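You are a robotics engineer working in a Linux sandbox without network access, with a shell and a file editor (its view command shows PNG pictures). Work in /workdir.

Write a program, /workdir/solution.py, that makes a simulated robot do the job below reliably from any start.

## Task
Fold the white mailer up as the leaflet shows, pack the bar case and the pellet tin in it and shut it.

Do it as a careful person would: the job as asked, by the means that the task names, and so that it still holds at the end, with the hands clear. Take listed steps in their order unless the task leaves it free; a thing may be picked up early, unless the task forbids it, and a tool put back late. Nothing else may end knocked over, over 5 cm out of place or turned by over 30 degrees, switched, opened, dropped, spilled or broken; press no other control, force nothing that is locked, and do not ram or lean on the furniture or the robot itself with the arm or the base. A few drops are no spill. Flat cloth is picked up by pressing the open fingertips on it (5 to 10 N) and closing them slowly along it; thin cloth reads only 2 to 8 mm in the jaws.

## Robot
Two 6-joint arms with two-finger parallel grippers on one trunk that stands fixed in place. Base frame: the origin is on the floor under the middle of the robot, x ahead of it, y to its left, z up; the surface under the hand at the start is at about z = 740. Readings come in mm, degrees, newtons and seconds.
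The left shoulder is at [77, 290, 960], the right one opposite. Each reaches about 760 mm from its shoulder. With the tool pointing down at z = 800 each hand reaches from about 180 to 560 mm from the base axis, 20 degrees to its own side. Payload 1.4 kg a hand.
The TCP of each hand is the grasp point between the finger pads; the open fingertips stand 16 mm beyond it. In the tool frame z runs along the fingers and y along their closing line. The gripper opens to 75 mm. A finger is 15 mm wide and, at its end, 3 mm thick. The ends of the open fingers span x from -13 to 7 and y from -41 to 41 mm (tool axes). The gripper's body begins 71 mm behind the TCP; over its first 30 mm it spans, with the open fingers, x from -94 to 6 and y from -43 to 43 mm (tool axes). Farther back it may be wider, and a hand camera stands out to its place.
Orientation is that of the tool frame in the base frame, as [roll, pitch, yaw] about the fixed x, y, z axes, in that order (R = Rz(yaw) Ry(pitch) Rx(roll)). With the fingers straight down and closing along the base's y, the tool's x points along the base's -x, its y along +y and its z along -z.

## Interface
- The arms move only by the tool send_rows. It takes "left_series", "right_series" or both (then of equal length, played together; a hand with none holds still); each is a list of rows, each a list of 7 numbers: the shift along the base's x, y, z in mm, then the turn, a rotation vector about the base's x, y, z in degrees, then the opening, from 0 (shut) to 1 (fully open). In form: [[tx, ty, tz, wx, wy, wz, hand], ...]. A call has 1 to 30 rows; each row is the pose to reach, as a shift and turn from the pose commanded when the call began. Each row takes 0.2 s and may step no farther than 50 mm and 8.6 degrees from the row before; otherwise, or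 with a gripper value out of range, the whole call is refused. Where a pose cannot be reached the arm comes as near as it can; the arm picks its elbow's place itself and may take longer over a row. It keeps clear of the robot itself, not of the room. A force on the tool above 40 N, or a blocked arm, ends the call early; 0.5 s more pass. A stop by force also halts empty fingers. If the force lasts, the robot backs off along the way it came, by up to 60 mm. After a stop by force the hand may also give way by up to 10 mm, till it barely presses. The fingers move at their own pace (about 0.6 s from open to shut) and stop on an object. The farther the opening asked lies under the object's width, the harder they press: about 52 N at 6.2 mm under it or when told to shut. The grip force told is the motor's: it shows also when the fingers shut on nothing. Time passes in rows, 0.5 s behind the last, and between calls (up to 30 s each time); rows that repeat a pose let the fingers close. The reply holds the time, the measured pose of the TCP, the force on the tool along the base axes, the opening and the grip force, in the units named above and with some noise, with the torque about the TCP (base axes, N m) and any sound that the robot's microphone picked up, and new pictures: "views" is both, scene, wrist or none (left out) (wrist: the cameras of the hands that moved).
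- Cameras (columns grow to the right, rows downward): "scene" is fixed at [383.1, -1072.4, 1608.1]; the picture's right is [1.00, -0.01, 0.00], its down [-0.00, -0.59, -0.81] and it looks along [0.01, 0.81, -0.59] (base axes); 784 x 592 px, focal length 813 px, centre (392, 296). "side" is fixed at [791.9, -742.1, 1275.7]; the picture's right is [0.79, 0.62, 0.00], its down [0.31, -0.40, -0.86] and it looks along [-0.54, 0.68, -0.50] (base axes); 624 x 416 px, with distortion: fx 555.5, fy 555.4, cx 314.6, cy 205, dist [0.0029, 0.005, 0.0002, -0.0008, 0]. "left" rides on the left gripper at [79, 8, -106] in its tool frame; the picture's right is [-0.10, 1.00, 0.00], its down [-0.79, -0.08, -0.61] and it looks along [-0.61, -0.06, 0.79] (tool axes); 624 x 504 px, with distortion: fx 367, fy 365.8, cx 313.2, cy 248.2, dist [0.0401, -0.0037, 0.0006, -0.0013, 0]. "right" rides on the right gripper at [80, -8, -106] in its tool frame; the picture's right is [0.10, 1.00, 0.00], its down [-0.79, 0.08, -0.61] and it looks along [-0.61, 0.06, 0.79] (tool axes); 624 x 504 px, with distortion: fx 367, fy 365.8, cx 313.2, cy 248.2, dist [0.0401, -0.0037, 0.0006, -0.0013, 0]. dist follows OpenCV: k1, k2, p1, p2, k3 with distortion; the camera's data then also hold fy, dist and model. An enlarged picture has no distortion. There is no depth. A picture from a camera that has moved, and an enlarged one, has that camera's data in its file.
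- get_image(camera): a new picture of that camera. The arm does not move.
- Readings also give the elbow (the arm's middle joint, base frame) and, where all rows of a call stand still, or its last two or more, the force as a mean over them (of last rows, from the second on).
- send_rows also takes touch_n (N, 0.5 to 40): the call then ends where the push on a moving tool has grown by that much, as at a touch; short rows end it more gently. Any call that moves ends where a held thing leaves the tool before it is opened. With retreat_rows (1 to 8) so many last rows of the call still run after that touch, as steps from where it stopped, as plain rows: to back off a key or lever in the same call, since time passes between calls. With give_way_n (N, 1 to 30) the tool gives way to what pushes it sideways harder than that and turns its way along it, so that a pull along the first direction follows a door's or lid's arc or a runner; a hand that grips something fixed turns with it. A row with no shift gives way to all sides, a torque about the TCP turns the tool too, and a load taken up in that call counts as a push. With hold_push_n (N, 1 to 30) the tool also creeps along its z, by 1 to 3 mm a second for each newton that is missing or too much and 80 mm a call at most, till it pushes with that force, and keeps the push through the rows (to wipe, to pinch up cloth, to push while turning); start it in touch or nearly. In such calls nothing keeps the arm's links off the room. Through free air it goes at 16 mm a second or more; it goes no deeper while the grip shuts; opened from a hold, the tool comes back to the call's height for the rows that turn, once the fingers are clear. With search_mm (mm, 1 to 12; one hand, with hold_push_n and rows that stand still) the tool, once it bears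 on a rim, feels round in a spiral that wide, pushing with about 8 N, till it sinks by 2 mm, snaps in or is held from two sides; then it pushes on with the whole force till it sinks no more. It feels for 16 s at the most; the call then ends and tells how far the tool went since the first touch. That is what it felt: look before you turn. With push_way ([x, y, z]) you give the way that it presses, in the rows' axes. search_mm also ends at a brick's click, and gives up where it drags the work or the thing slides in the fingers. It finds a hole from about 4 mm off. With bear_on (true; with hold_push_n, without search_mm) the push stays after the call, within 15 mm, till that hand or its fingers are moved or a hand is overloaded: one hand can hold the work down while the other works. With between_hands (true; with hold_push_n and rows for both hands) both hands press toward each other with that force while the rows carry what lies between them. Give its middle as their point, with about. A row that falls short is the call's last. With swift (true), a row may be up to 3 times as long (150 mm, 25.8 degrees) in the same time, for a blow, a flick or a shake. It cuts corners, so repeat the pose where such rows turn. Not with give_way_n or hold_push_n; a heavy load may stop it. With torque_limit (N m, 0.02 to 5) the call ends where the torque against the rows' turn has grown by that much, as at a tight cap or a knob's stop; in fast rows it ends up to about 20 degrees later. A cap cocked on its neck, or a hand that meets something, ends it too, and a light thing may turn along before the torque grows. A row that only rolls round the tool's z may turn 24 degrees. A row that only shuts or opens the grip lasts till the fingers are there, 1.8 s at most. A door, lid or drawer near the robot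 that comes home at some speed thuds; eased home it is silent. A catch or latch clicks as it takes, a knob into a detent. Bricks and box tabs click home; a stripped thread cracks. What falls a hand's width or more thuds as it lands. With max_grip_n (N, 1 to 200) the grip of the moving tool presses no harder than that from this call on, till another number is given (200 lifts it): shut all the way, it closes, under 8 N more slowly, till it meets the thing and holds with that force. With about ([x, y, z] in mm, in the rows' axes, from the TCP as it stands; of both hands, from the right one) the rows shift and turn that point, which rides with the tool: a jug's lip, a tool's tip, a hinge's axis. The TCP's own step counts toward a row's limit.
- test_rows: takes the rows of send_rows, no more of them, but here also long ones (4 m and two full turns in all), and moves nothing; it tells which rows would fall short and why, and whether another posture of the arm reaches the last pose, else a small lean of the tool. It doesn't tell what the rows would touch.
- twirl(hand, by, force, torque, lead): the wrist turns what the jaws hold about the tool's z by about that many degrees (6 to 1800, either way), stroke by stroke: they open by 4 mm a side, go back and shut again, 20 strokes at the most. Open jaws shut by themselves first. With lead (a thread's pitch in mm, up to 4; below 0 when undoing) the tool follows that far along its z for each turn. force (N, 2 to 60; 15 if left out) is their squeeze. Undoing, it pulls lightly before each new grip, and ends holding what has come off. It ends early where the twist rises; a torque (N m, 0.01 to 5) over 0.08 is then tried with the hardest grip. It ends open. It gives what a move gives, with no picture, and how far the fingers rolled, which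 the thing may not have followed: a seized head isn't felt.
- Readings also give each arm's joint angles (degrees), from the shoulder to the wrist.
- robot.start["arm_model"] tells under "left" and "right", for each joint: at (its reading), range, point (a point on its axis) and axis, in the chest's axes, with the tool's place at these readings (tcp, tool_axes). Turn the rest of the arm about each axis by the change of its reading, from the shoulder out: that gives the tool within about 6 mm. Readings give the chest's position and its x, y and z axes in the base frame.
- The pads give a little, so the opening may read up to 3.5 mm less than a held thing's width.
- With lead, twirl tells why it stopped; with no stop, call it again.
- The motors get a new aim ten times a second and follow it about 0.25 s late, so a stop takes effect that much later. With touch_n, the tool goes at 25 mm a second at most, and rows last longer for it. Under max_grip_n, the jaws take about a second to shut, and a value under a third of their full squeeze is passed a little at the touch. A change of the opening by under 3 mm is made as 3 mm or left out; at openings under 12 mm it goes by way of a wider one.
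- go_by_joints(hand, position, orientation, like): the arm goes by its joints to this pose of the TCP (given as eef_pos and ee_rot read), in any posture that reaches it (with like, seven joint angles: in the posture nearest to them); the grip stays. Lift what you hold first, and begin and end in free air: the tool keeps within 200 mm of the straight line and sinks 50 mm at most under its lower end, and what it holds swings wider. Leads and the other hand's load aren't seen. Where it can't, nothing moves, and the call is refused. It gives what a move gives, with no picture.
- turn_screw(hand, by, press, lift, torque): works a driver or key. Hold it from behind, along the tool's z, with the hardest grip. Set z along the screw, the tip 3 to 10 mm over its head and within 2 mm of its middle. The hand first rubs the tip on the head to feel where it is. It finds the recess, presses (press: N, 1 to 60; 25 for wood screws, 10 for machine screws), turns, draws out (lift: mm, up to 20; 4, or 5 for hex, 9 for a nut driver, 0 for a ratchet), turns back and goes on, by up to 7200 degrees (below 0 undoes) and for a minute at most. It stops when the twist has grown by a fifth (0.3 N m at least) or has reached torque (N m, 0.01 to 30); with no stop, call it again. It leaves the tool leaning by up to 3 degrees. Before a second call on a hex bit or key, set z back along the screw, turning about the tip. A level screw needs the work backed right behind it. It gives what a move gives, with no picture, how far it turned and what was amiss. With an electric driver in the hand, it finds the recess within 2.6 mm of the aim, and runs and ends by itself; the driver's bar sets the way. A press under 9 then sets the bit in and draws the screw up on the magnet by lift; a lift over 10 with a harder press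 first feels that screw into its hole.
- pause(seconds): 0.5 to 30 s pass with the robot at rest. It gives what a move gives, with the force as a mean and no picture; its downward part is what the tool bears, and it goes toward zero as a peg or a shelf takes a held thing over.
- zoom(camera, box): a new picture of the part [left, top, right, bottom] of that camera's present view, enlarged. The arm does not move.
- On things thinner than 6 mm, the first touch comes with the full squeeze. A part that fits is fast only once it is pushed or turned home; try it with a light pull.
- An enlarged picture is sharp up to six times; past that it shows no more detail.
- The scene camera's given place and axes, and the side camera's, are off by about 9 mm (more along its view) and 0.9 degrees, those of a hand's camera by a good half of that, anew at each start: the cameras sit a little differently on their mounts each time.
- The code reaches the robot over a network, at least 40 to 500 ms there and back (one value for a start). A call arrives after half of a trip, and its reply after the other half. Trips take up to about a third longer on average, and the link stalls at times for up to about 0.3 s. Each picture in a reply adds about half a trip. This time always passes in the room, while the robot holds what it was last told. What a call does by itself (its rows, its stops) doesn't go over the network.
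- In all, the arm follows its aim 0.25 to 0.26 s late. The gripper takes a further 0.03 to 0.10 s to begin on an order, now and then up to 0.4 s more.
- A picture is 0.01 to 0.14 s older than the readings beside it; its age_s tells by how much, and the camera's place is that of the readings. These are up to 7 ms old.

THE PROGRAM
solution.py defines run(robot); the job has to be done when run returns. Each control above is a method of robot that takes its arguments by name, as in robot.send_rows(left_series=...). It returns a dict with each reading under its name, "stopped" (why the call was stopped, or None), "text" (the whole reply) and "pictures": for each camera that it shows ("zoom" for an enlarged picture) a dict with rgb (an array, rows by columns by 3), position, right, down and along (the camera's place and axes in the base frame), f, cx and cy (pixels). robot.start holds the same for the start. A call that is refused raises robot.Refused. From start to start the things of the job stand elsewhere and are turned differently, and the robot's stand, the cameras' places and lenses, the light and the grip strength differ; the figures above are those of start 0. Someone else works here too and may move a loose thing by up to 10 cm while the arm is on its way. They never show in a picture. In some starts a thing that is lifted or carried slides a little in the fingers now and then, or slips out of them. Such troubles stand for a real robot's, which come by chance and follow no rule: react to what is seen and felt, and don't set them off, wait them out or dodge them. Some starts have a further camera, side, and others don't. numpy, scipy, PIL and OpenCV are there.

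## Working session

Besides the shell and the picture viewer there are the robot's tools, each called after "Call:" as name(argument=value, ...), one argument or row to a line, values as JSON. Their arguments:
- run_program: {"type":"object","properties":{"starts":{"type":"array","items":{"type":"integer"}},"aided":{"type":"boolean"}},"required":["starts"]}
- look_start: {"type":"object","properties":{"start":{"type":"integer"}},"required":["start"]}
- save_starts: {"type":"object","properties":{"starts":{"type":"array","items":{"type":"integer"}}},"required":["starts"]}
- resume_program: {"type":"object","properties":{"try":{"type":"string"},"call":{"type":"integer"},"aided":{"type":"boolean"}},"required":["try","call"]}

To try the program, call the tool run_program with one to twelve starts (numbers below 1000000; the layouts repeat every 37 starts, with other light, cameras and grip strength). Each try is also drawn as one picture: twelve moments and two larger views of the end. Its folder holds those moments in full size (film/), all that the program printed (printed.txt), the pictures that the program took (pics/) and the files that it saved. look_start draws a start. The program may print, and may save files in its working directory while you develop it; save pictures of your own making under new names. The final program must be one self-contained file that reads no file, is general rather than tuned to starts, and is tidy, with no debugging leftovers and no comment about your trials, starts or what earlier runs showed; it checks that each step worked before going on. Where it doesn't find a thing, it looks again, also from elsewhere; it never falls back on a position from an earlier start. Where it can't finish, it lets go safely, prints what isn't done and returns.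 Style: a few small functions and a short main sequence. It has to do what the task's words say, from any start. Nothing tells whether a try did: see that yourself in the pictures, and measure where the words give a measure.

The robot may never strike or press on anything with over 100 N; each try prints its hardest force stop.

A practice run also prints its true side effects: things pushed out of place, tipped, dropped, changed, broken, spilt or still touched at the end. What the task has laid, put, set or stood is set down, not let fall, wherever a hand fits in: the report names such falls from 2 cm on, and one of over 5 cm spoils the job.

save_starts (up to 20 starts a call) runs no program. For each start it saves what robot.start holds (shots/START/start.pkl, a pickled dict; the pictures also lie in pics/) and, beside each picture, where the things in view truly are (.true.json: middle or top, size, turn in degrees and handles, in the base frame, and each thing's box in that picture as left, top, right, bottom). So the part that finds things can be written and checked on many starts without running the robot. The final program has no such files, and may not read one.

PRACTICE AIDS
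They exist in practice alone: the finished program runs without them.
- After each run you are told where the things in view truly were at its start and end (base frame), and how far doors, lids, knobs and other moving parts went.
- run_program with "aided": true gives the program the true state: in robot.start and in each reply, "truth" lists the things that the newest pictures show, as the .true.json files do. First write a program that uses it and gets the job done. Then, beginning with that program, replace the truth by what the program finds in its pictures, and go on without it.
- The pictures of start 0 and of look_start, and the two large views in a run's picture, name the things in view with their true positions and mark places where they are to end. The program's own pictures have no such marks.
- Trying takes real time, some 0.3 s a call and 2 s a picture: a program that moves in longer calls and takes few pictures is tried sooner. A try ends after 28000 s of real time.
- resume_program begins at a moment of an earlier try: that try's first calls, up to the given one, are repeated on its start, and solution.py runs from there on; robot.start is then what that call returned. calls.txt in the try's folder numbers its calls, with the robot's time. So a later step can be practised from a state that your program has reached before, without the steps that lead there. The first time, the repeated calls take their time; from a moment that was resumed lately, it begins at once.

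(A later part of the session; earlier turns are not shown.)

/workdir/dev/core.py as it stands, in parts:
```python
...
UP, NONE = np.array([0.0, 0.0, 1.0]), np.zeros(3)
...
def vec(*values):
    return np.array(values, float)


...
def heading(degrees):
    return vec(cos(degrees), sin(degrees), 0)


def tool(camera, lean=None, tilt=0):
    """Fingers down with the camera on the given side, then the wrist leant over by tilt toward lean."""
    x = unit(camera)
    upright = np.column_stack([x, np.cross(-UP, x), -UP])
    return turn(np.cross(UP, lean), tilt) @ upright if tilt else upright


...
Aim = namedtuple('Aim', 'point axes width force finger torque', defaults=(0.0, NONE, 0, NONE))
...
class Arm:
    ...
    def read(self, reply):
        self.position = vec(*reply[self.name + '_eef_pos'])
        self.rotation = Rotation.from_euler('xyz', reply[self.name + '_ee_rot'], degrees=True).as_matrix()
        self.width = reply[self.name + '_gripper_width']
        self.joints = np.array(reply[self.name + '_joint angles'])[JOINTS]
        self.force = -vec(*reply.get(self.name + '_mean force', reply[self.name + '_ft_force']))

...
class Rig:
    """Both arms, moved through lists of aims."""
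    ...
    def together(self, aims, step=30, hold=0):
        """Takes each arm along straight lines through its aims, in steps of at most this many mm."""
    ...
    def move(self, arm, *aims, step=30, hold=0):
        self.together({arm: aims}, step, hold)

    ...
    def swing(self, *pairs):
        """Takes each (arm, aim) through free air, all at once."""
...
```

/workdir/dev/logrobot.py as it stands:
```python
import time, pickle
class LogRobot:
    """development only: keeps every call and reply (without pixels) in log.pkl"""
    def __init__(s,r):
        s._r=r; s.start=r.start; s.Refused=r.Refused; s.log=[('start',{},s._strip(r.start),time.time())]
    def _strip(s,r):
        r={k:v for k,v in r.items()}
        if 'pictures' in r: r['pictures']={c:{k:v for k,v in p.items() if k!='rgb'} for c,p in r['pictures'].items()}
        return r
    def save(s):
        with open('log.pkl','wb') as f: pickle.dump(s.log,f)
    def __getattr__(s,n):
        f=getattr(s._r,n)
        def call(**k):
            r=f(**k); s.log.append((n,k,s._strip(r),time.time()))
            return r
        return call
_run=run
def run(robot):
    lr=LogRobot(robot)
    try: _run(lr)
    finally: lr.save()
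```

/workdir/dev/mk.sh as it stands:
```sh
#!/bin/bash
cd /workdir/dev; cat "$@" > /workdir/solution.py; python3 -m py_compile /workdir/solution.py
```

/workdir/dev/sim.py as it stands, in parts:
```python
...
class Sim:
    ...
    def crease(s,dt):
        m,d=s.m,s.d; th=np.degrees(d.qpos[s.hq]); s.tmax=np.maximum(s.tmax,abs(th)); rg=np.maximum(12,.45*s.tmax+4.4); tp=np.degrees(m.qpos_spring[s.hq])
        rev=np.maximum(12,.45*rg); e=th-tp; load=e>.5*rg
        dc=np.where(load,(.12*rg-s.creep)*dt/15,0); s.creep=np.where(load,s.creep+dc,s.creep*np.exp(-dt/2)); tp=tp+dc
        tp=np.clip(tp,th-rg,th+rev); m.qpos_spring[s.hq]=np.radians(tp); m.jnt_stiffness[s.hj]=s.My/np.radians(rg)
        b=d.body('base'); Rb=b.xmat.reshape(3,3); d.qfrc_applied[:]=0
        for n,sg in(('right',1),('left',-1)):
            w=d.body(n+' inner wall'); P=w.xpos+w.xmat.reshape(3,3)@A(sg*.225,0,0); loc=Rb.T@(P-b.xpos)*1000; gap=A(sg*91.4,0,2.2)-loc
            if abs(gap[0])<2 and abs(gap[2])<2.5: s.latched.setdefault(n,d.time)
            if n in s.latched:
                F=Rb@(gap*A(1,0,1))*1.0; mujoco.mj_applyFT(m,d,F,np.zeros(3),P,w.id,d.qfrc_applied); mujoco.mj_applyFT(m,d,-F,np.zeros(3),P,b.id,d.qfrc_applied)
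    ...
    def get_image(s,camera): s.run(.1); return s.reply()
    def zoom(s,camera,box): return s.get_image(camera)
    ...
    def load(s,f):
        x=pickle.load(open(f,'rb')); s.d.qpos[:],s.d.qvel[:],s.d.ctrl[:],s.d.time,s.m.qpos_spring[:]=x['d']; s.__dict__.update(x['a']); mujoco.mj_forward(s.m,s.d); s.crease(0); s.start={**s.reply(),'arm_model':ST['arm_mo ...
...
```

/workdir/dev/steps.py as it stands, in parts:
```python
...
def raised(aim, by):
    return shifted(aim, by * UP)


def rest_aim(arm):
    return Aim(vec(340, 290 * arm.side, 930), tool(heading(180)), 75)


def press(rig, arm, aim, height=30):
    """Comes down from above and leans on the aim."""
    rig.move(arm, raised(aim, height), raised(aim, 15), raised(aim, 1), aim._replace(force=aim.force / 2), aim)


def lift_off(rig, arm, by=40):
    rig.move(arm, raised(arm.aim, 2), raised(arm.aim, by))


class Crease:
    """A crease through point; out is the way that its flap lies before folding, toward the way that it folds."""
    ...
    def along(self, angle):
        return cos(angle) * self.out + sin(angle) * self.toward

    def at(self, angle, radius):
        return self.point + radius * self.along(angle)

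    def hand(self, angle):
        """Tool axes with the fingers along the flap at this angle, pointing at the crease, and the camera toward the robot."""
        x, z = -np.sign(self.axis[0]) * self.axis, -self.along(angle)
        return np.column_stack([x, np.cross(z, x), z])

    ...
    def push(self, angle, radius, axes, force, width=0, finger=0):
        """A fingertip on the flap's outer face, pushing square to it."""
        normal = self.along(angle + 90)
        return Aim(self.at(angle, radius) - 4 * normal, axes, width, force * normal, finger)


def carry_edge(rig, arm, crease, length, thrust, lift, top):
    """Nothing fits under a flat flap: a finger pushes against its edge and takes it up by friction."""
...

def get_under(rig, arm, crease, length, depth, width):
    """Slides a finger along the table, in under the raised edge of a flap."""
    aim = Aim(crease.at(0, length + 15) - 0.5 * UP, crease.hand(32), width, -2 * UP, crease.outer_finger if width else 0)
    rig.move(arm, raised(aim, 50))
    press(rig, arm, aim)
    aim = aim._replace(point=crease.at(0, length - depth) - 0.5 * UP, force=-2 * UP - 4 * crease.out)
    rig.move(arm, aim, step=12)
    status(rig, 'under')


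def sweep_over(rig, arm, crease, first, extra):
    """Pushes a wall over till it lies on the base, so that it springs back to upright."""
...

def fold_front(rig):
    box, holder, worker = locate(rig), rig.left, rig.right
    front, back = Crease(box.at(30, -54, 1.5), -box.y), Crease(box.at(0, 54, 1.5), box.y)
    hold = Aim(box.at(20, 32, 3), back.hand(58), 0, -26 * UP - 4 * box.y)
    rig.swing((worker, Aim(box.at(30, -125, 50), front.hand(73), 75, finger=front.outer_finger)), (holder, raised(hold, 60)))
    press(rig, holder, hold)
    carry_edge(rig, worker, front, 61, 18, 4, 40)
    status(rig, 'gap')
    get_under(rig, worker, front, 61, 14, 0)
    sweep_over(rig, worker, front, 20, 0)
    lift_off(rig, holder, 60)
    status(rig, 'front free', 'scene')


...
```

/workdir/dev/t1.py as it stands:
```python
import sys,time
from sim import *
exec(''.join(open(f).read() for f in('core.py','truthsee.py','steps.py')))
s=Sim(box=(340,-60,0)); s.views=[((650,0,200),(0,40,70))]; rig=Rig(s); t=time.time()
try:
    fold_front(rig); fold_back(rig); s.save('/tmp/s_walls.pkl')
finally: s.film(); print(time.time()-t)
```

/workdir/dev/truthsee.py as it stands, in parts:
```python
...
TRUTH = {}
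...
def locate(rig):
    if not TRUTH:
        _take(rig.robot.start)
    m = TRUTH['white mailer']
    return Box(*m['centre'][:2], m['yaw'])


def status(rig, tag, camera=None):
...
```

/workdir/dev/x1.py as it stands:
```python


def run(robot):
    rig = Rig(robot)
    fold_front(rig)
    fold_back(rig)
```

Call:
run_program(
  starts=[31],
  aided=true,
)

```text
start 31: the program ran to its end; ended at 75 s after 33 calls; force stops 0; side effects: none; picture: runs/016_start31/film.png
truly, at the start (base frame, mm): white mailer middle [340.0, -176.0, 741.0], turned -5.0 degrees; bar case middle [277.0, 290.0, 748.0], turned 70.0 degrees; white mailer inside top [340.0, -172.0, 743.0], turned -5.0 degrees; pellet tin middle [487.0, -362.0, 748.0], turned -113.0 degrees; white mailer front wall middle [333.0, -260.0, 741.0], turned to 0.0 degrees (shut 90.0, open 0.0); white mailer left front ear middle [215.0, -249.0, 741.0], turned to -0.0 degrees (shut 90.0, open 0.0); white mailer left outer wall middle [211.0, -165.0, 741.0], turned to -0.0 degrees (shut 90.0, open 0.0); white mailer left wall top middle [178.0, -162.0, 741.0], turned to -0.0 degrees (shut 90.0, open 0.0); white mailer left inner wall middle [144.0, -160.0, 741.0], turned to -0.0 degrees (shut 90.0, open 0.0); white mailer right front ear middle [451.0, -269.0, 741.0], turned to -0.0 degrees (shut 90.0, open 0.0); white mailer left back ear middle [229.0, -83.0, 741.0], turned to 0.0 degrees (shut 90.0, open 0.0); white mailer back wall middle [347.0, -92.0, 741.0], turned to -0.0 degrees (shut 90.0, open 0.0); white mailer right outer wall middle [468.0, -187.0, 741.0], turned to -0.0 degrees (shut 90.0, open 0.0); white mailer right wall top middle [502.0, -190.0, 741.0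], turned to 0.0 degrees (shut 90.0, open 0.0); white mailer right back ear middle [465.0, -103.0, 741.0], turned to 0.0 degrees (shut 90.0, open 0.0); white mailer right inner wall middle [535.0, -193.0, 741.0], turned to 0.0 degrees (shut 90.0, open 0.0)
truly, at the end (base frame, mm): white mailer middle [329.0, -199.0, 742.0], turned -10.0 degrees; bar case middle [277.0, 290.0, 748.0], turned 70.0 degrees; white mailer inside top [329.0, -195.0, 743.0], turned -10.0 degrees; pellet tin middle [487.0, -362.0, 748.0], turned -113.0 degrees; white mailer lid middle [343.0, -115.0, 820.0], turned to 84.9 degrees (shut 90.0, open 0.0); white mailer back wall middle [343.0, -120.0, 757.0], turned to 29.9 degrees (shut 90.0, open 0.0); white mailer tuck flap middle [342.0, -125.0, 891.0], turned to -51.6 degrees (shut 90.0, open 0.0); white mailer left lid wing middle [236.0, -96.0, 820.0], turned to -1.1 degrees (shut 90.0, open 0.0); white mailer right lid wing middle [451.0, -134.0, 820.0], turned to -1.1 degrees (shut 90.0, open 0.0); white mailer left back ear middle [225.0, -100.0, 756.0], turned to 0.0 degrees (shut 90.0, open 0.0); white mailer right back ear middle [459.0, -141.0, 756.0], turned to 0.0 degrees (shut 90.0, open 0.0); white mailer front wall middle [314.0, -282.0, 742.0], turned to 0.1 degrees (shut 90.0, open 0.0); white mailer right outer wall middle [456.0, -221.0, 742.0], turned to 0.0 degrees (shut 90.0, open 0.0); white mailer right front ear middle [431.0, -301.0, 742.0], turned to -0.0 degrees (shut 90.0, open 0.0); white mailer left outer wall middle [202.0, -177.0, 742.0], turned to 0.0 degrees (shut 90.0, open 0.0); white mailer right wall top middle [489.0, -227.0, 742.0], turned to -0.0 degrees (shut 90.0, open 0.0)
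truly, parts that move: white mailer front wall turns from 90 (shut) to 0 (open) degrees: 0 at the start, 0 to 0.3 on the way, 0.1 at the end; white mailer left front ear turns from 90 (shut) to 0 (open) degrees: -0 at the start, -0 to -0 on the way, 0 at the end; white mailer left outer wall turns from 90 (shut) to 0 (open) degrees: -0 at the start, -0 to 0.3 on the way, 0 at the end; white mailer left wall top turns from 90 (shut) to 0 (open) degrees: -0 at the start, -0 to -0 on the way, 0 at the end; white mailer left inner wall turns from 90 (shut) to 0 (open) degrees: -0 at the start, -0 to -0 on the way, -0 at the end; white mailer right front ear turns from 90 (shut) to 0 (open) degrees: -0 at the start, -0 to -0 on the way, -0 at the end; white mailer left back ear turns from 90 (shut) to 0 (open) degrees: 0 at the start, 0 to 0 on the way, 0 at the end; white mailer back wall turns from 90 (shut) to 0 (open) degrees: -0 at the start, -0 to 69.4 on the way, 29.9 at the end
pushed: box 343,-169,-3 tilt 0 |  | L 18,33,-0 F 1,-8,-28 w0 R 28,-111,0 F -0,17,-2 w75
carried: box 343,-169,-3 tilt 0 |  | L 18,33,-0 F 0,-6,-29 w0 R 18,-39,39 F -2,-0,1 w75
gap: box 343,-169,-3 tilt 0 |  | L 18,33,-0 F 1,-6,-27 w0 R 21,-122,48 F 0,0,0 w75
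under: box 343,-169,-3 tilt 0 |  | L 18,33,-0 F 1,-6,-28 w0 R 23,-108,0 F 0,4,-1 w0
swept: box 343,-169,-3 tilt 0 |  | L 18,33,-0 F 1,-5,-27 w0 R 22,-37,48 F -2,1,1 w0
swept: box 343,-169,-3 tilt 0 |  | L 18,33,-0 F 1,-6,-28 w0 R 23,-21,21 F -1,1,0 w0
swept: box 343,-169,-3 tilt 0 |  | L 18,33,-0 F 1,-7,-27 w0 R 19,-27,-2 F -1,-0,-3 w0
front free: box 343,-170,-3 tilt 0 |  | L 18,27,60 F 2,-1,0 w0 R 25,-87,39 F 1,1,-1 w0
pushed: box 343,-170,-3 tilt 0 |  | L -1,272,2 F 0,-8,-2 w75 R -2,-28,-3 F -0,2,-19 w0
carried: box 343,-170,-3 tilt 0 | BW3 lid35 TF8 | L -2,236,109 F -0,-8,-4 w75 R -2,-28,-3 F 1,4,-20 w0
gap: box 343,-170,-3 tilt 0 | lid9 | L -0,243,125 F 1,1,-0 w75 R -2,-28,-3 F 1,4,-20 w0
under: box 343,-170,-3 tilt 0 | lid14 | L -1,237,2 F -0,-1,-1 w0 R -2,-28,-3 F 0,3,-19 w0
lid up: box 343,-170,-3 tilt 0 | BW10 lid80 | L -1,116,115 F 2,-2,-2 w0 R -2,-28,-3 F 1,3,-21 w0
slid down: box 343,-170,-3 tilt 0 | BW9 lid123 | L 1,68,65 F 0,-2,-1 w0 R -2,-28,-3 F 1,3,-21 w0
swept: box 343,-170,-3 tilt 0 | BW14 lid139 TF-3 | L -1,35,60 F 1,-9,-4 w0 R -2,-28,-3 F 0,3,-19 w0
swept: box 343,-170,-3 tilt 0 | BW42 lid141 RLW-10 LLW-10 TF-58 | L -2,12,40 F -1,-6,-12 w0 R -2,-28,-3 F -1,4,-17 w0
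swept: box 343,-170,-3 tilt 0 | BW69 lid142 RLW-11 LLW-11 TF-102 | L -0,-6,8 F 1,3,-12 w0 R -2,-28,-3 F 0,5,-21 w0
back free: box 329,-199,-10 tilt 0 | BW30 lid85 TF-52 | L 1,108,45 F -0,1,-1 w0 R 10,9,91 F 1,1,1 w0
```

```bash
cd /workdir/dev; python3 - <<'E'
s=open('sim.py').read()
s=s.replace("m.jnt_stiffness[s.hj]=s.My/np.radians(rg)","m.jnt_stiffness[s.hj]=s.My*np.interp(s.tmax,(14,35),(1.25,.9))/np.radians(rg)")
s=s.replace("rg=np.maximum(12,.45*s.tmax+4.4)","rg=np.interp(s.tmax,(12,18,35,70,180),(12,13.5,24,37,84))")
open('sim.py','w').write(s)
s=open('steps.py').read()
s=s[:s.index('def fold_front')]+'''def crack_lid(rig):
    box, holder, worker = locate(rig), rig.right, rig.left
    front, lid = Crease(box.at(30, -54, 1.5), -box.y), Crease(box.at(0, 115, 1.5), box.y)
    hold = Aim(box.at(0, 20, 3), front.hand(65), 0, -22 * UP + 3 * box.y)
    rig.swing((worker, Aim(box.at(0, 285, 50), lid.hand(73), 75, finger=lid.outer_finger)), (holder, raised(hold, 50)))
    press(rig, holder, hold)
    carry_edge(rig, worker, lid, 160, 9, 1.4, 52)
    lift_off(rig, holder, 60)
    status(rig, 'gap', 'scene')


def fold_front(rig):
    box, holder, worker = locate(rig), rig.left, rig.right
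    front, back = Crease(box.at(30, -54, 1.5), -box.y), Crease(box.at(0, 54, 1.5), box.y)
    tip = Aim(box.at(0, 165, 3), back.hand(85), 0, -5 * UP)
    rig.move(holder, raised(holder.aim, 20))
    rig.swing((worker, Aim(box.at(30, -150, 50), front.hand(32))), (holder, raised(tip, 90)))
    press(rig, holder, tip, 50)
    status(rig, 'tipped')
    get_under(rig, worker, front, 61, 20, 0, 0)
    hold = Aim(box.at(20, 32, 3), back.hand(58), 0, -20 * UP - 2 * box.y)
    rig.move(holder, raised(tip, 2), raised(tip, 70), raised(hold, 60))
    status(rig, 'dropped')
    press(rig, holder, hold)
    status(rig, 'held')
    sweep_over(rig, worker, front, 20, 0)
    lift_off(rig, holder, 60)
    status(rig, 'front free', 'scene')


def fold_back(rig):
    box, holder, worker = locate(rig), rig.right, rig.left
    front, back = Crease(box.at(30, -54, 1.5), -box.y), Crease(box.at(0, 54, 1.5), box.y)
    hold = Aim(box.at(0, -20, 3), front.hand(67), 0, -22 * UP + 3 * box.y)
    rig.together({holder: [raised(holder.aim, 70), raised(hold, 85)], worker: [raised(worker.aim, 50), Aim(box.at(0, 300, 100), back.hand(32))]})
    press(rig, holder, hold)
    get_under(rig, worker, back, 221, 45, 0, 1)
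    rig.move(worker, Aim(box.at(0, 205, 25), back.hand(32), 0, 1.5 * UP), Aim(box.at(0, 170, 30), back.hand(32), 0, 1.5 * UP - box.y), step=20)
    status(rig, 'deep')
    for angles in (25, 35, 45), (55, 65, 75):
        rig.move(worker, *[back.push(a, 120 + a / 5, back.hand(32), 2.2) for a in angles], step=15)
        status(rig, 'lid up')
    rig.move(worker, *[back.push(a, 135, back.hand(32), 0) for a in (60, 40)], Aim(box.at(0, 160, 20), back.hand(32)))
    status(rig, 'let go')
    rig.move(worker, back.push(15, 75, back.hand(32), 0), back.push(25, 47, back.hand(32), 1), step=20)
    status(rig, 'under wall')
    sweep_over(rig, worker, back, 40, 5)
    lift_off(rig, holder, 90)
    status(rig, 'back free', 'scene')
'''
s=s.replace("def get_under(rig, arm, crease, length, depth, width):","def get_under(rig, arm, crease, length, depth, width, push):").replace("- 4 * crease.out)\n    rig.move(arm, aim, step=12)","- (1.5 + push) * crease.out)\n    rig.move(arm, aim, step=15)")
open('steps.py','w').write(s)
E
sed -i 's/    fold_front(rig); fold_back/    crack_lid(rig); fold_front(rig); fold_back/' t1.py; python3 t1.py | cut -c1-200;  sed -i 's/    fold_front(rig)/    crack_lid(rig)\n    fold_front(rig)/' x1.py; ./mk.sh core.py truthsee.py steps.py x1.py logrobot.py
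```

```text
pushed: box 340,-60,0 tilt 0 |  | L 1,276,1 F 1,-11,-3 w75 R 0,18,4 F -1,3,-23 w0
carried: box 340,-60,0 tilt 0 | lid49 TF4 | L 1,218,124 F 0,-8,-5 w75 R 0,18,4 F -1,3,-23 w0
gap: box 340,-60,0 tilt 0 | lid18 | L -0,226,140 F 1,1,2 w75 R 2,20,64 F 1,1,-0 w0
tipped: box 340,-56,0 tilt 15 | lid16 | L 0,161,3 F -1,1,-5 w0 R 30,-155,49 F 3,-2,-1 w0
under: box 340,-57,0 tilt 12 | lid13 | L 0,162,3 F -1,1,-5 w0 R 30,-98,1 F -4,4,-1 w0
dropped: box 340,-60,0 tilt 5 | lid18 | L 19,35,62 F 3,-2,-0 w0 R 30,-95,1 F -3,3,-1 w0
held: box 340,-60,0 tilt 4 | FW8 BW4 lid18 | L 22,33,5 F -1,-2,-21 w0 R 30,-95,1 F -3,3,-1 w0
swept: box 340,-60,0 tilt 0 | FW102 lid18 | L 22,33,4 F -2,-2,-20 w0 R 30,-49,37 F 0,7,1 w0
swept: box 340,-60,0 tilt 0 | FW141 lid18 RFE-6 LFE-6 | L 22,33,4 F -2,-2,-20 w0 R 30,-27,25 F 3,9,-8 w0
swept: box 340,-60,0 tilt 0 | FW173 lid18 RFE-43 LFE-43 | L 22,33,4 F -2,-2,-20 w0 R 30,-19,8 F 2,5,-11 w0
front free: box 340,-60,0 tilt 0 | FW93 lid18 RFE-31 LFE-31 | L 23,32,65 F 1,-1,-0 w0 R 28,-81,36 F 2,-1,0 w0
under: box 340,-60,0 tilt 0 | FW80 lid17 RFE-31 LFE-31 | L -1,228,1 F -3,-4,0 w0 R 2,-21,4 F -2,3,-22 w0 right finger-1 2 x front wall
deep: box 340,-60,0 tilt 0 | FW80 lid39 RFE-31 LFE-31 | L 1,171,39 F -1,-8,-2 w0 R 2,-21,4 F -1,3,-22 w0 left finger-1 2 x tuck flap left rail x tuck flap right finger-1 2 x front wall
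lid up: box 340,-60,0 tilt 0 | FW80 BW19 lid44 RFE-31 LFE-31 | L 2,149,89 F -3,-2,3 w0 R 2,-21,4 F -1,3,-22 w0 left finger-1 2 x tuck flap left rail x tuck flap right finger-1 2 x front wall
lid up: box 340,-60,0 tilt 0 | FW80 BW51 lid40 RFE-31 LFE-31 | L -0,94,130 F -0,-3,2 w0 R 2,-21,4 F -1,3,-22 w0 right finger-1 2 x front wall
let go: box 340,-60,0 tilt 0 | FW80 lid41 RFE-31 LFE-31 | L 2,168,43 F 3,-16,-13 w0 R 2,-21,4 F -1,3,-22 w0 left finger-1 2 x tuck flap left rail x tuck flap right finger-1 2 x front wall
under wall: box 340,-65,-1 tilt 0 | FW81 BW28 lid50 TF-123 RFE-31 LFE-31 | L 0,106,26 F -0,-6,-4 w0 R 3,-20,4 F -1,4,-24 w0 left finger-1 2 x tuck flap left rail x tuck flap right finger-1 2 x front w
swept: box 340,-65,-1 tilt 0 | FW81 BW109 lid22 TF-97 RFE-31 LFE-31 | L 0,38,54 F 3,-8,-3 w0 R 3,-20,4 F -1,4,-24 w0 left rail x tuck flap right finger-1 2 x front wall right rail x lid right rail x r
swept: box 340,-65,-1 tilt 0 | FW81 BW143 lid-39 TF-92 RFE-31 RBE-8 LFE-31 LBE-8 | L 1,12,35 F 3,-8,-11 w0 R 3,-20,4 F -1,4,-24 w0 left rail x tuck flap right finger-1 2 x front wall right rail x lid 
swept: box 341,-65,-1 tilt 0 | FW81 BW164 lid-69 TF-66 RFE-31 RBE-36 LFE-31 LBE-36 | L 0,4,17 F 2,-3,-15 w0 R 2,-20,4 F -1,5,-23 w0 left body x tuck flap left rail x tuck flap right finger-1 2 x front
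back free: box 341,-54,-0 tilt 9 | FW91 BW92 lid-50 TF-93 RFE-31 RBE-24 LFE-31 LBE-24 | L -2,75,36 F -2,1,1 w0 R 2,-27,93 F 1,1,0 w0 left body x tuck flap left rail x tuck flap right finger-1 2 x fron
12.762416124343872
```

```bash
cd /workdir/dev; python3 - <<'E'
s=open('steps.py').read()
s=s[:s.index("    get_under(rig, worker, back, 221, 45, 0, 1)")]+'''    get_under(rig, worker, back, 221, 25, 36, 0)

    def gripped(wall, lid, force=0, width=0, radius=86):
        return Aim(back.at(wall, 61) + radius * back.along(lid), back.hand(lid), width, force * back.along(lid + 90))

    rig.move(worker, gripped(5, 32, 1, 24, 130), gripped(5, 32, 1, 24), step=20)
    status(rig, 'around')
    rig.move(worker, gripped(5, 32, 1), hold=3)
    status(rig, 'gripped')
    for walls in (20, 35, 50), (65, 80, 95):
        rig.move(worker, *[gripped(a, a + 22 - a / 8, 2) for a in walls], step=20)
        status(rig, 'wall up')
    rig.move(worker, *[gripped(a, a + 15) for a in (80, 65, 50)], gripped(50, 65, 0, 30), gripped(50, 65, 0, 30, 175))
    status(rig, 'let go')
    rig.move(worker, Aim(back.at(35, 260), back.hand(45)), Aim(back.at(10, 200), back.hand(32)), back.push(20, 75, back.hand(32), 0), back.push(35, 47, back.hand(32), 0))
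    status(rig, 'under wall')
    sweep_over(rig, worker, back, 50, 5)
    lift_off(rig, holder, 90)
    status(rig, 'back free', 'scene')
'''
open('steps.py','w').write(s)
E
python3 t1.py | cut -c1-240 | tail -13; ./mk.sh core.py truthsee.py steps.py x1.py logrobot.py
```

```text
tipped: box 340,-56,0 tilt 15 | lid16 | L 0,161,3 F -1,1,-5 w0 R 30,-155,49 F 3,-2,-1 w0
under: box 340,-57,0 tilt 12 | lid13 | L 0,162,3 F -1,1,-5 w0 R 30,-98,1 F -4,4,-1 w0
dropped: box 340,-60,0 tilt 5 | lid18 | L 19,35,62 F 3,-2,-0 w0 R 30,-95,1 F -3,3,-1 w0
held: box 340,-60,0 tilt 4 | FW8 BW4 lid18 | L 22,33,5 F -1,-2,-21 w0 R 30,-95,1 F -3,3,-1 w0
swept: box 340,-60,0 tilt 0 | FW102 lid18 | L 22,33,4 F -2,-2,-20 w0 R 30,-49,37 F 0,7,1 w0
swept: box 340,-60,0 tilt 0 | FW141 lid18 RFE-6 LFE-6 | L 22,33,4 F -2,-2,-20 w0 R 30,-27,25 F 3,9,-8 w0
swept: box 340,-60,0 tilt 0 | FW173 lid18 RFE-43 LFE-43 | L 22,33,4 F -2,-2,-20 w0 R 30,-19,8 F 2,5,-11 w0
front free: box 340,-60,0 tilt 0 | FW93 lid18 RFE-31 LFE-31 | L 23,32,65 F 1,-1,-0 w0 R 28,-81,36 F 2,-1,0 w0
under: box 340,-60,0 tilt 0 | FW80 lid22 RFE-31 LFE-31 | L 1,250,2 F -3,-5,-1 w36 R 2,-21,4 F -2,3,-22 w0 right finger-1 2 x front wall
around: box 340,-60,0 tilt 0 | FW80 BW6 lid37 RFE-31 LFE-31 | L 2,189,56 F -1,-3,-1 w24 R 2,-21,4 F -1,3,-22 w0 left finger-1 2 x tuck flap right finger-1 2 x front wall
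gripped: box 340,-60,0 tilt 0 | FW80 BW5 lid34 RFE-31 LFE-31 | L 2,188,56 F -1,-3,-1 w0 R 2,-21,4 F -1,3,-22 w0 left finger-1 2 x tuck flap right finger-1 2 x front wall
wall up: box 340,-60,0 tilt 0 | FW80 BW36 lid43 RFE-31 LFE-31 | L 0,124,129 F 2,-2,1 w0 R 2,-21,4 F -1,3,-22 w0 left finger-1 2 x tuck flap right finger-1 2 x front wall
8.808451414108276Traceback (most recent call last):
  File "/workdir/dev/t1.py", line 6, in <module>
    crack_lid(rig); fold_front(rig); fold_back(rig); s.save('/tmp/s_walls.pkl')
                                     ~~~~~~~~~^^^^^
  File "<string>", line 388, in fold_back
  File "<string>", line 183, in move
  File "<string>", line 175, in together
  File "<string>", line 131, in pose
  File "<string>", line 126, in posture
Failed: the left hand cannot reach [340. -34. 885.]
```

Call:
run_program(
  starts=[11],
  aided=true,
)

```text
start 11: the program crashed; ended at 43 s after 22 calls; force stops 0; side effects: none; picture: runs/017_start11/film.png
truly, at the start (base frame, mm): white mailer middle [395.0, 51.0, 741.0], turned -20.0 degrees; bar case middle [361.0, 461.0, 748.0], turned 179.0 degrees; white mailer inside top [397.0, 55.0, 743.0], turned -20.0 degrees; pellet tin middle [345.0, -191.0, 748.0], turned -72.0 degrees; white mailer left front ear middle [255.0, 14.0, 741.0], turned to -0.0 degrees (shut 90.0, open 0.0); white mailer front wall middle [366.0, -28.0, 741.0], turned to 0.0 degrees (shut 90.0, open 0.0); white mailer left outer wall middle [274.0, 95.0, 741.0], turned to -0.0 degrees (shut 90.0, open 0.0); white mailer left wall top middle [242.0, 107.0, 741.0], turned to 0.0 degrees (shut 90.0, open 0.0); white mailer left back ear middle [313.0, 170.0, 741.0], turned to 0.0 degrees (shut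 90.0, open 0.0); white mailer left inner wall middle [211.0, 118.0, 741.0], turned to 0.0 degrees (shut 90.0, open 0.0); white mailer left lid wing middle [350.0, 246.0, 741.0], turned to 0.0 degrees (shut 90.0, open 0.0); white mailer right front ear middle [478.0, -68.0, 741.0], turned to -0.0 degrees (shut 90.0, open 0.0); white mailer back wall middle [425.0, 131.0, 741.0], turned to -0.0 degrees (shut 90.0, open 0.0); white mailer lid middle [453.0, 208.0, 741.0], turned to -0.0 degrees (shut 90.0, open 0.0); white mailer right outer wall middle [517.0, 7.0, 741.0], turned to -0.0 degrees (shut 90.0, open 0.0); white mailer tuck flap middle [480.0, 283.0, 741.0], turned to -0.0 degrees (shut 90.0, open 0.0)
truly, at the end (base frame, mm): white mailer middle [396.0, 54.0, 741.0], turned -20.0 degrees; bar case middle [361.0, 461.0, 748.0], turned 179.0 degrees; white mailer inside top [397.0, 57.0, 743.0], turned -20.0 degrees; pellet tin middle [360.0, -157.0, 748.0], turned -72.0 degrees; white mailer front wall middle [371.0, -16.0, 764.0], turned to 48.0 degrees (shut 90.0, open 0.0); white mailer back wall middle [424.0, 133.0, 741.0], turned to -0.0 degrees (shut 90.0, open 0.0); white mailer right front ear middle [483.0, -55.0, 763.0], turned to -0.0 degrees (shut 90.0, open 0.0); white mailer right back ear middle [536.0, 92.0, 742.0], turned to 0.0 degrees (shut 90.0, open 0.0); white mailer right outer wall middle [518.0, 10.0, 742.0], turned to 0.6 degrees (shut 90.0, open 0.0); white mailer lid middle [452.0, 210.0, 754.0], turned to 13.6 degrees (shut 90.0, open 0.0); white mailer left front ear middle [260.0, 24.0, 763.0], turned to -0.0 degrees (shut 90.0, open 0.0); white mailer left back ear middle [312.0, 172.0, 742.0], turned to 0.0 degrees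 (shut 90.0, open 0.0); white mailer right wall top middle [550.0, -1.0, 742.0], turned to -0.0 degrees (shut 90.0, open 0.0); white mailer right lid wing middle [555.0, 174.0, 754.0], turned to 0.0 degrees (shut 90.0, open 0.0); white mailer left outer wall middle [274.0, 97.0, 742.0], turned to 0.6 degrees (shut 90.0, open 0.0); white mailer left lid wing middle [349.0, 247.0, 754.0], turned to 0.0 degrees (shut 90.0, open 0.0)
truly, parts that move: white mailer left front ear turns from 90 (shut) to 0 (open) degrees: -0 at the start, -0 to -0 on the way, -0 at the end; white mailer front wall turns from 90 (shut) to 0 (open) degrees: 0 at the start, 0 to 93.3 on the way, 48 at the end; white mailer left outer wall turns from 90 (shut) to 0 (open) degrees: -0 at the start, -0.1 to 0.8 on the way, 0.6 at the end; white mailer left wall top turns from 90 (shut) to 0 (open) degrees: 0 at the start, 0 to 0 on the way, -0 at the end; white mailer left back ear turns from 90 (shut) to 0 (open) degrees: 0 at the start, 0 to 0 on the way, 0 at the end; white mailer left inner wall turns from 90 (shut) to 0 (open) degrees: 0 at the start, 0 to 0 on the way, 0 at the end; white mailer left lid wing turns from 90 (shut) to 0 (open) degrees: 0 at the start, 0 to 0 on the way, 0 at the end; white mailer right front ear turns from 90 (shut) to 0 (open) degrees: -0 at the start, -0 to -0 on the way, -0 at the end
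pushed: box 395,51,-20 tilt 0 |  | L 2,270,0 F -2,-9,-3 w75 R -5,19,5 F -0,2,-23 w0
carried: box 395,51,-20 tilt 0 | lid45 TF8 | L 1,219,117 F -1,-7,-4 w75 R -5,19,5 F 1,3,-24 w0
gap: box 395,51,-20 tilt 0 | lid15 | L 1,226,143 F 1,-0,-0 w75 R -1,19,59 F -0,-0,1 w0
tipped: box 396,54,-20 tilt 13 | lid13 | L 3,162,2 F 0,-0,-4 w0 R 30,-154,48 F 0,0,1 w0
under: box 396,54,-20 tilt 13 | lid13 | L 3,162,2 F -1,0,-4 w0 R 32,-96,11 F 2,2,-9 w0
dropped: box 396,54,-20 tilt 5 | lid13 | L 21,31,66 F -1,-1,-1 w0 R 32,-95,11 F 1,-0,-5 w0
held: box 396,53,-20 tilt 4 | FW8 BW4 lid13 | L 22,32,3 F 1,-2,-19 w0 R 32,-94,11 F -0,1,-6 w0
swept: box 396,54,-20 tilt 0 | FW66 lid13 | L 22,31,2 F -1,-2,-19 w0 R 31,-58,36 F 0,7,-0 w0
swept: box 396,54,-20 tilt 0 | FW86 lid13 | L 22,31,2 F -0,-1,-18 w0 R 27,-44,11 F 0,3,-2 w0
swept: box 396,54,-20 tilt 0 | FW93 lid13 | L 22,32,2 F -1,-2,-19 w0 R 26,-44,3 F -1,7,-13 w0
front free: box 396,54,-20 tilt 0 | FW48 lid14 | L 20,29,59 F 0,-0,-0 w0 R 32,-82,40 F -0,-0,-0 w0
Traceback (most recent call last):
  File "solution.py", line 424, in run
    try: _run(lr)
         ~~~~^^^^
  File "solution.py", line 403, in run
    fold_back(rig)
    ~~~~~~~~~^^^^^
  File "solution.py", line 376, in fold_back
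    rig.together({holder: [raised(holder.aim, 70), raised(hold, 85)], worker: [raised(worker.aim, 50), Aim(box.at(0, 300, 100), back.hand(32))]})
    ~~~~~~~~~~~~^^^^^^^^^^^^^^^^^^^^^^^^^^^^^^^^^^^^^^^^^^^^^^^^^^^^^^^^^^^^^^^^^^^^^^^^^^^^^^^^^^^^^^^^^^^^^^^^^^^^^^^^^^^^^^^^^^^^^^^^^^^^^^^^^
  File "solution.py", line 175, in together
    legs = {arm: (rows[arm][-1], arm.pose(aim)) for arm, aim in zip(aims, stage)}
                                 ~~~~~~~~^^^^^
  File "solution.py", line 131, in pose
    return (*self.forward(self.posture(aim))[:2], aim.width)
                          ~~~~~~~~~~~~^^^^^
  File "solution.py", line 126, in posture
    raise Failed(f'the {self.name} hand cannot reach {np.round(aim.point)}')
<run_path>.Failed: the left hand cannot reach [499. 336. 840.]
```

```bash
cd /workdir/runs/017_start11; cat calls.txt | cut -c1-100 | sed -n 10,24p; ls film; python3 - <<'E'
import pickle,numpy as np
L=pickle.load(open('log.pkl','rb'))
for i,(n,k,r,t) in enumerate(L):
    if 11<=i<=20 and 'right_eef_pos' in r: print(i,r['clock'],r['right_eef_pos'],r['right_ee_rot'],r['right_ft_force'],r['right_joint angles'],r['text'][:0], [l for l in r['text'].split('\n') if 'short' in l or 'reach' in l or 'sound' in l])
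E
```

```text
10 19.3 s send_rows
11 21.6 s send_rows
12 22.6 s send_rows
13 24.4 s send_rows
14 25.9 s send_rows
15 28.5 s send_rows
16 30.6 s send_rows
17 34.0 s send_rows
18 35.9 s send_rows
19 37.7 s send_rows
20 40.1 s send_rows
21 41.9 s send_rows
22 42.4 s get_image
00_0s.png
01_6s.png
02_12s.png
03_12s.png
04_16s.png
05_22s.png
06_28s.png
07_34s.png
08_40s.png
09_40s.png
10_42s.png
11_43s.png
11 21.6 [367.4, -113.4, 796.1] [122.2, 0.0, 160.0] [-0.1, -0.1, -0.8] [7.4, 33.8, 0.0, 138.4, -28.3, 41.3, 44.2]  []
12 22.6 [374.7, -95.9, 800.2] [121.8, 0.0, 160.0] [0.0, 0.3, -0.4] [10.4, 34.3, 0.0, 136.8, -30.3, 42.9, 48.0]  []
13 24.4 [376.0, -94.3, 757.1] [121.4, -0.2, 159.9] [-0.3, -2.2, 7.6] [10.5, 45.3, 0.0, 134.9, -39.9, 42.6, 48.7]  []
14 25.9 [388.8, -60.0, 759.0] [120.9, -0.1, 160.1] [-2.7, -1.5, 8.8] [15.8, 47.1, 0.0, 130.7, -42.0, 45.8, 54.5]  []
15 28.5 [388.8, -59.4, 759.2] [120.9, 0.0, 160.2] [-0.5, 0.2, 5.4] [15.9, 47.1, 0.0, 130.7, -42.0, 45.8, 54.5]  []
16 30.6 [389.0, -59.4, 759.0] [120.9, 0.0, 160.1] [-0.4, -1.2, 6.2] [15.9, 47.1, 0.0, 130.6, -42.0, 45.9, 54.5]  []
17 34.0 [401.5, -20.5, 788.5] [142.5, -0.2, 158.9] [-2.7, -6.5, 0.3] [26.0, 37.1, 0.0, 114.3, -0.6, 65.4, 53.7]  []
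18 35.9 [404.2, -2.5, 765.3] [157.0, -0.7, 159.5] [-0.9, -2.4, 1.6] [31.2, 45.0, 0.0, 97.7, 19.2, 75.5, 54.2]  []
19 37.7 [404.2, -0.4, 758.2] [164.1, -1.4, 159.8] [-1.5, -7.0, 12.7] [32.7, 49.4, 0.0, 88.8, 29.8, 79.3, 54.2]  []
20 40.1 [394.4, -45.6, 790.5] [125.0, 0.7, 159.9] [0.9, 0.0, -0.4] [18.8, 38.4, 0.0, 128.7, -29.3, 50.7, 54.2]  []
```

```bash
cd /workdir/runs/017_start11; python3 -c "
import cv2
a=cv2.imread('film/07_34s.png'); print(a.shape); cv2.imwrite('/tmp/a.png',a)"
```

```text
(400, 640, 3)
```

View /tmp/a.png

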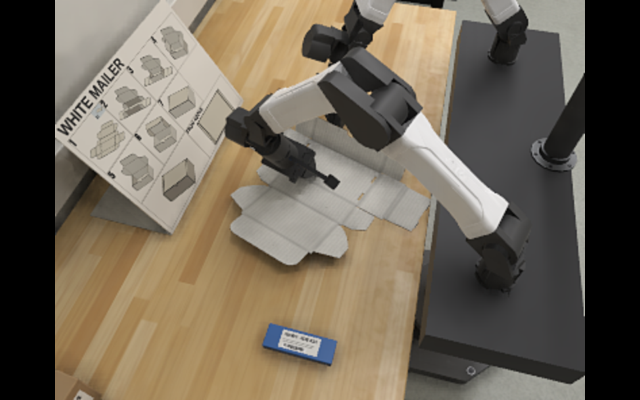

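```bash
cd /workdir/dev; cat > x2.py <<'E'


def run(robot):
    rig = Rig(robot)
    box = locate(rig)
    for arm, other in (rig.right, rig.left), (rig.left, rig.right):
        rig.swing((other, rest_aim(other)))
        own = vec(0, arm.side, 0)
        c = box.centre + 3 * UP
        near = vec(c[0], np.clip(c[1] * arm.side, 20, 300) * arm.side, c[2])
        back = heading(180)
        looks = [(near + 150 * UP, tool(back)), (near + 40 * UP, tool(back)), (near + 40 * UP, tool(back, own, 30)), (near + 40 * UP, tool(back, own, 58)),
                 (near + 40 * UP + 120 * own, tool(back, own, 58)), (near + 100 * UP + 120 * own, tool(back, own, 30)),
                 (near + 100 * UP + 120 * own, tool(back, -own, 25)), (near + 100 * UP + 120 * own, tool(back, back, 25)),
                 (near + 120 * UP + 120 * own, tool(own)), (near + 40 * UP + 120 * own, tool(own, own, 40)),
                 (near + 120 * UP + 60 * own, tool(heading(50 * arm.side))), (near + 120 * UP + 60 * own, tool(heading(135 * arm.side))),
                 (near + 120 * UP, tool(heading(-135 * arm.side))), (near + 150 * UP, tool(back))]
        for i, (point, axes) in enumerate(looks):
            try:
                rig.swing((arm, Aim(point, axes, 75 if i in (0, 13) else 0)))
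                robot.get_image(camera=arm.name)
            except Failed as e:
                print(i, e)
        for lean in 0, 30:
            aim = Aim(near, tool(back, own, lean), 0, -4 * UP)
            rig.swing((arm, raised(aim, 40)))
            press(rig, arm, aim)
            for force in -4 * UP, -20 * UP, -20 * UP + 6 * own, -20 * UP - 6 * own:
                rig.move(arm, aim._replace(force=force), step=10)
                robot.get_image(camera=arm.name)
            status(rig, 'pressed')
            lift_off(rig, arm, 60)
    rig.swing((rig.left, rest_aim(rig.left)))
    robot.get_image(camera='scene')
    robot.zoom(camera='scene', box=[200, 220, 560, 492])
E
./mk.sh core.py truthsee.py steps.py x2.py logrobot.py; cat > t3.py <<'E'
import sys,time
from sim import *
exec(''.join(open(f).read() for f in('core.py','truthsee.py','steps.py',sys.argv[1])))
for b in (324,10,-97),(395,51,-20):
    TRUTH.clear(); s=Sim(box=b); run(s)
E
python3 t3.py x2.py | cut -c1-250
```

```text
pressed: box 324,10,-97 tilt 0 |  | L -279,-18,189 F -0,-2,-1 w75 R 31,4,3 F -5,-2,-20 w0
pressed: box 324,10,-97 tilt 0 |  | L -279,-18,189 F -0,-2,-0 w75 R 30,2,4 F -5,-1,-21 w0
pressed: box 324,10,-97 tilt 0 |  | L -12,-1,3 F 6,-1,-20 w0 R 295,52,189 F 1,0,1 w75
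pressed: box 324,10,-97 tilt 0 |  | L -10,-3,4 F 5,-0,-21 w0 R 295,52,189 F 1,-0,1 w75
pressed: box 395,51,-20 tilt 0 |  | L -133,205,189 F -2,-0,-1 w75 R 25,-68,3 F -4,4,-20 w0
pressed: box 395,51,-20 tilt 0 |  | L -133,205,189 F -2,-0,-0 w75 R 23,-68,4 F -3,5,-21 w0
pressed: box 395,51,-20 tilt 0 |  | L -1,2,3 F 0,-6,-20 w0 R 66,-338,190 F -1,-1,-0 w75
pressed: box 395,51,-20 tilt 0 |  | L -1,0,4 F 1,-6,-21 w0 R 65,-338,190 F -1,-1,-0 w75
```

Call:
run_program(
  starts=[13,11],
  aided=true,
)

```text
start 13: the program ran to its end; ended at 111 s after 105 calls; force stops 0; side effects: none; picture: runs/018_start13/film.png
truly, at the start (base frame, mm): white mailer middle [324.0, 10.0, 741.0], turned -97.0 degrees; bar case middle [430.0, 322.0, 748.0], turned -153.0 degrees; white mailer inside top [328.0, 10.0, 743.0], turned -97.0 degrees; pellet tin middle [478.0, -222.0, 748.0], turned -60.0 degrees; white mailer right front ear middle [226.0, -97.0, 741.0], turned to -0.0 degrees (shut 90.0, open 0.0); white mailer right outer wall middle [308.0, -118.0, 741.0], turned to -0.0 degrees (shut 90.0, open 0.0); white mailer right wall top middle [304.0, -151.0, 741.0], turned to 0.0 degrees (shut 90.0, open 0.0); white mailer front wall middle [240.0, 21.0, 741.0], turned to 0.0 degrees (shut 90.0, open 0.0); white mailer right inner wall middle [299.0, -184.0, 741.0], turned to 0.0 degrees (shut 90.0, open 0.0); white mailer right back ear middle [391.0, -118.0, 741.0], turned to 0.0 degrees (shut 90.0, open 0.0); white mailer back wall middle [408.0, 0.0, 741.0], turned to -0.0 degrees (shut 90.0, open 0.0); white mailer left front ear middle [256.0, 138.0, 741.0], turned to -0.0 degrees (shut 90.0, open 0.0); white mailer right lid wing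 middle [477.0, -119.0, 741.0], turned to 0.0 degrees (shut 90.0, open 0.0); white mailer left outer wall middle [339.0, 138.0, 741.0], turned to -0.0 degrees (shut 90.0, open 0.0); white mailer lid middle [490.0, -10.0, 741.0], turned to -0.0 degrees (shut 90.0, open 0.0); white mailer left back ear middle [421.0, 118.0, 741.0], turned to 0.0 degrees (shut 90.0, open 0.0)
truly, at the end (base frame, mm): white mailer middle [324.0, 10.0, 741.0], turned -97.0 degrees; bar case middle [430.0, 322.0, 748.0], turned -153.0 degrees; white mailer inside top [328.0, 10.0, 743.0], turned -97.0 degrees; pellet tin middle [478.0, -222.0, 748.0], turned -60.0 degrees; white mailer left inner wall middle [348.0, 205.0, 742.0], turned to -0.0 degrees (shut 90.0, open 0.0); white mailer right inner wall middle [299.0, -184.0, 742.0], turned to -0.0 degrees (shut 90.0, open 0.0); white mailer left wall top middle [344.0, 172.0, 742.0], turned to -0.0 degrees (shut 90.0, open 0.0); white mailer right wall top middle [304.0, -151.0, 742.0], turned to -0.0 degrees (shut 90.0, open 0.0); white mailer left outer wall middle [339.0, 138.0, 742.0], turned to 0.0 degrees (shut 90.0, open 0.0); white mailer left front ear middle [256.0, 138.0, 742.0], turned to 0.0 degrees (shut 90.0, open 0.0); white mailer right outer wall middle [308.0, -118.0, 742.0], turned to 0.0 degrees (shut 90.0, open 0.0); white mailer right back ear middle [391.0, -118.0, 742.0], turned to 0.0 degrees (shut 90.0, open 0.0); white mailer left back ear middle [421.0, 118.0, 742.0], turned to 0.0 degrees (shut 90.0, open 0.0); white mailer right lid wing middle [477.0, -119.0, 741.0], turned to 0.0 degrees (shut 90.0, open 0.0); white mailer right front ear middle [226.0, -97.0, 742.0], turned to 0.0 degrees (shut 90.0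, open 0.0); white mailer left lid wing middle [503.0, 98.0, 742.0], turned to 0.0 degrees (shut 90.0, open 0.0)
truly, parts that move: white mailer right front ear turns from 90 (shut) to 0 (open) degrees: -0 at the start, -0 to -0 on the way, 0 at the end; white mailer right outer wall turns from 90 (shut) to 0 (open) degrees: -0 at the start, -0 to -0 on the way, 0 at the end; white mailer right wall top turns from 90 (shut) to 0 (open) degrees: 0 at the start, 0 to 0 on the way, -0 at the end; white mailer front wall turns from 90 (shut) to 0 (open) degrees: 0 at the start, 0 to 0 on the way, 0 at the end; white mailer right inner wall turns from 90 (shut) to 0 (open) degrees: 0 at the start, 0 to 0 on the way, -0 at the end; white mailer right back ear turns from 90 (shut) to 0 (open) degrees: 0 at the start, 0 to 0 on the way, 0 at the end; white mailer back wall turns from 90 (shut) to 0 (open) degrees: -0 at the start, -0 to -0 on the way, 0 at the end; white mailer left front ear turns from 90 (shut) to 0 (open) degrees: -0 at the start, -0 to -0 on the way, 0 at the end
pressed: box 324,10,-97 tilt 0 |  | L -280,-18,189 F 0,-0,0 w75 R 26,2,3 F -6,0,-18 w0
pressed: box 324,10,-97 tilt 0 |  | L -279,-18,189 F 0,-1,0 w75 R 31,1,1 F -6,-1,-17 w0
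pressed: box 324,10,-97 tilt 0 |  | L -9,-2,2 F 5,0,-18 w0 R 294,50,186 F 1,-1,-0 w75
pressed: box 324,10,-97 tilt 0 |  | L -11,-3,1 F 6,1,-18 w0 R 295,51,186 F 1,0,0 w75

start 11: the program ran to its end; ended at 130 s after 105 calls; force stops 0; side effects: none; picture: runs/018_start11/film.png
truly, at the start (base frame, mm): white mailer middle [395.0, 51.0, 741.0], turned -20.0 degrees; bar case middle [361.0, 461.0, 748.0], turned 179.0 degrees; white mailer inside top [397.0, 55.0, 743.0], turned -20.0 degrees; pellet tin middle [345.0, -191.0, 748.0], turned -72.0 degrees; white mailer left front ear middle [255.0, 14.0, 741.0], turned to -0.0 degrees (shut 90.0, open 0.0); white mailer front wall middle [366.0, -28.0, 741.0], turned to 0.0 degrees (shut 90.0, open 0.0); white mailer left outer wall middle [274.0, 95.0, 741.0], turned to -0.0 degrees (shut 90.0, open 0.0); white mailer left wall top middle [242.0, 107.0, 741.0], turned to 0.0 degrees (shut 90.0, open 0.0); white mailer left back ear middle [313.0, 170.0, 741.0], turned to 0.0 degrees (shut 90.0, open 0.0); white mailer left inner wall middle [211.0, 118.0, 741.0], turned to 0.0 degrees (shut 90.0, open 0.0); white mailer left lid wing middle [350.0, 246.0, 741.0], turned to 0.0 degrees (shut 90.0, open 0.0); white mailer right front ear middle [478.0, -68.0, 741.0], turned to -0.0 degrees (shut 90.0, open 0.0); white mailer back wall middle [425.0, 131.0, 741.0], turned to -0.0 degrees (shut 90.0, open 0.0); white mailer lid middle [453.0, 208.0, 741.0], turned to -0.0 degrees (shut 90.0, open 0.0); white mailer right outer wall middle [517.0, 7.0, 741.0], turned to -0.0 degrees (shut 90.0, open 0.0); white mailer tuck flap middle [480.0, 283.0, 741.0], turned to -0.0 degrees (shut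 90.0, open 0.0)
truly, at the end (base frame, mm): white mailer middle [395.0, 51.0, 741.0], turned -20.0 degrees; bar case middle [361.0, 461.0, 748.0], turned 179.0 degrees; white mailer inside top [397.0, 55.0, 743.0], turned -20.0 degrees; pellet tin middle [345.0, -191.0, 748.0], turned -72.0 degrees; white mailer left lid wing middle [350.0, 246.0, 741.0], turned to 0.0 degrees (shut 90.0, open 0.0); white mailer left back ear middle [312.0, 170.0, 742.0], turned to 0.0 degrees (shut 90.0, open 0.0); white mailer lid middle [453.0, 208.0, 741.0], turned to 0.0 degrees (shut 90.0, open 0.0); white mailer tuck flap middle [480.0, 283.0, 741.0], turned to 0.0 degrees (shut 90.0, open 0.0); white mailer back wall middle [424.0, 131.0, 741.0], turned to -0.0 degrees (shut 90.0, open 0.0); white mailer left outer wall middle [274.0, 96.0, 742.0], turned to 0.0 degrees (shut 90.0, open 0.0); white mailer left wall top middle [242.0, 107.0, 742.0], turned to -0.0 degrees (shut 90.0, open 0.0); white mailer left inner wall middle [211.0, 119.0, 742.0], turned to -0.0 degrees (shut 90.0, open 0.0); white mailer right lid wing middle [556.0, 171.0, 742.0], turned to 0.0 degrees (shut 90.0, open 0.0); white mailer right front ear middle [478.0, -68.0, 742.0], turned to 0.0 degrees (shut 90.0, open 0.0); white mailer front wall middle [366.0, -28.0, 742.0], turned to 0.0 degrees (shut 90.0, open 0.0); white mailer right back ear middle [535.0, 88.0, 742.0], turned to 0.0 degrees (shut 90.0, open 0.0)
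truly, parts that move: white mailer left front ear turns from 90 (shut) to 0 (open) degrees: -0 at the start, -0 to -0 on the way, 0 at the end; white mailer front wall turns from 90 (shut) to 0 (open) degrees: 0 at the start, 0 to 0 on the way, 0 at the end; white mailer left outer wall turns from 90 (shut) to 0 (open) degrees: -0 at the start, -0 to -0 on the way, 0 at the end; white mailer left wall top turns from 90 (shut) to 0 (open) degrees: 0 at the start, 0 to 0 on the way, -0 at the end; white mailer left back ear turns from 90 (shut) to 0 (open) degrees: 0 at the start, 0 to 0 on the way, 0 at the end; white mailer left inner wall turns from 90 (shut) to 0 (open) degrees: 0 at the start, 0 to 0 on the way, -0 at the end; white mailer left lid wing turns from 90 (shut) to 0 (open) degrees: 0 at the start, 0 to 0 on the way, 0 at the end; white mailer right front ear turns from 90 (shut) to 0 (open) degrees: -0 at the start, -0 to -0 on the way, 0 at the end
pressed: box 395,51,-20 tilt 0 |  | L -133,203,191 F 0,0,0 w75 R 22,-64,2 F -2,4,-18 w0
pressed: box 395,51,-20 tilt 0 |  | L -133,203,191 F -1,-0,1 w75 R 21,-67,2 F -2,4,-19 w0
pressed: box 395,51,-20 tilt 0 |  | L 0,-3,2 F 2,-5,-18 w0 R 66,-337,190 F -0,-0,0 w74
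pressed: box 395,51,-20 tilt 0 |  | L -1,-1,3 F 2,-5,-20 w0 R 66,-337,190 F -1,-0,-0 w74
```

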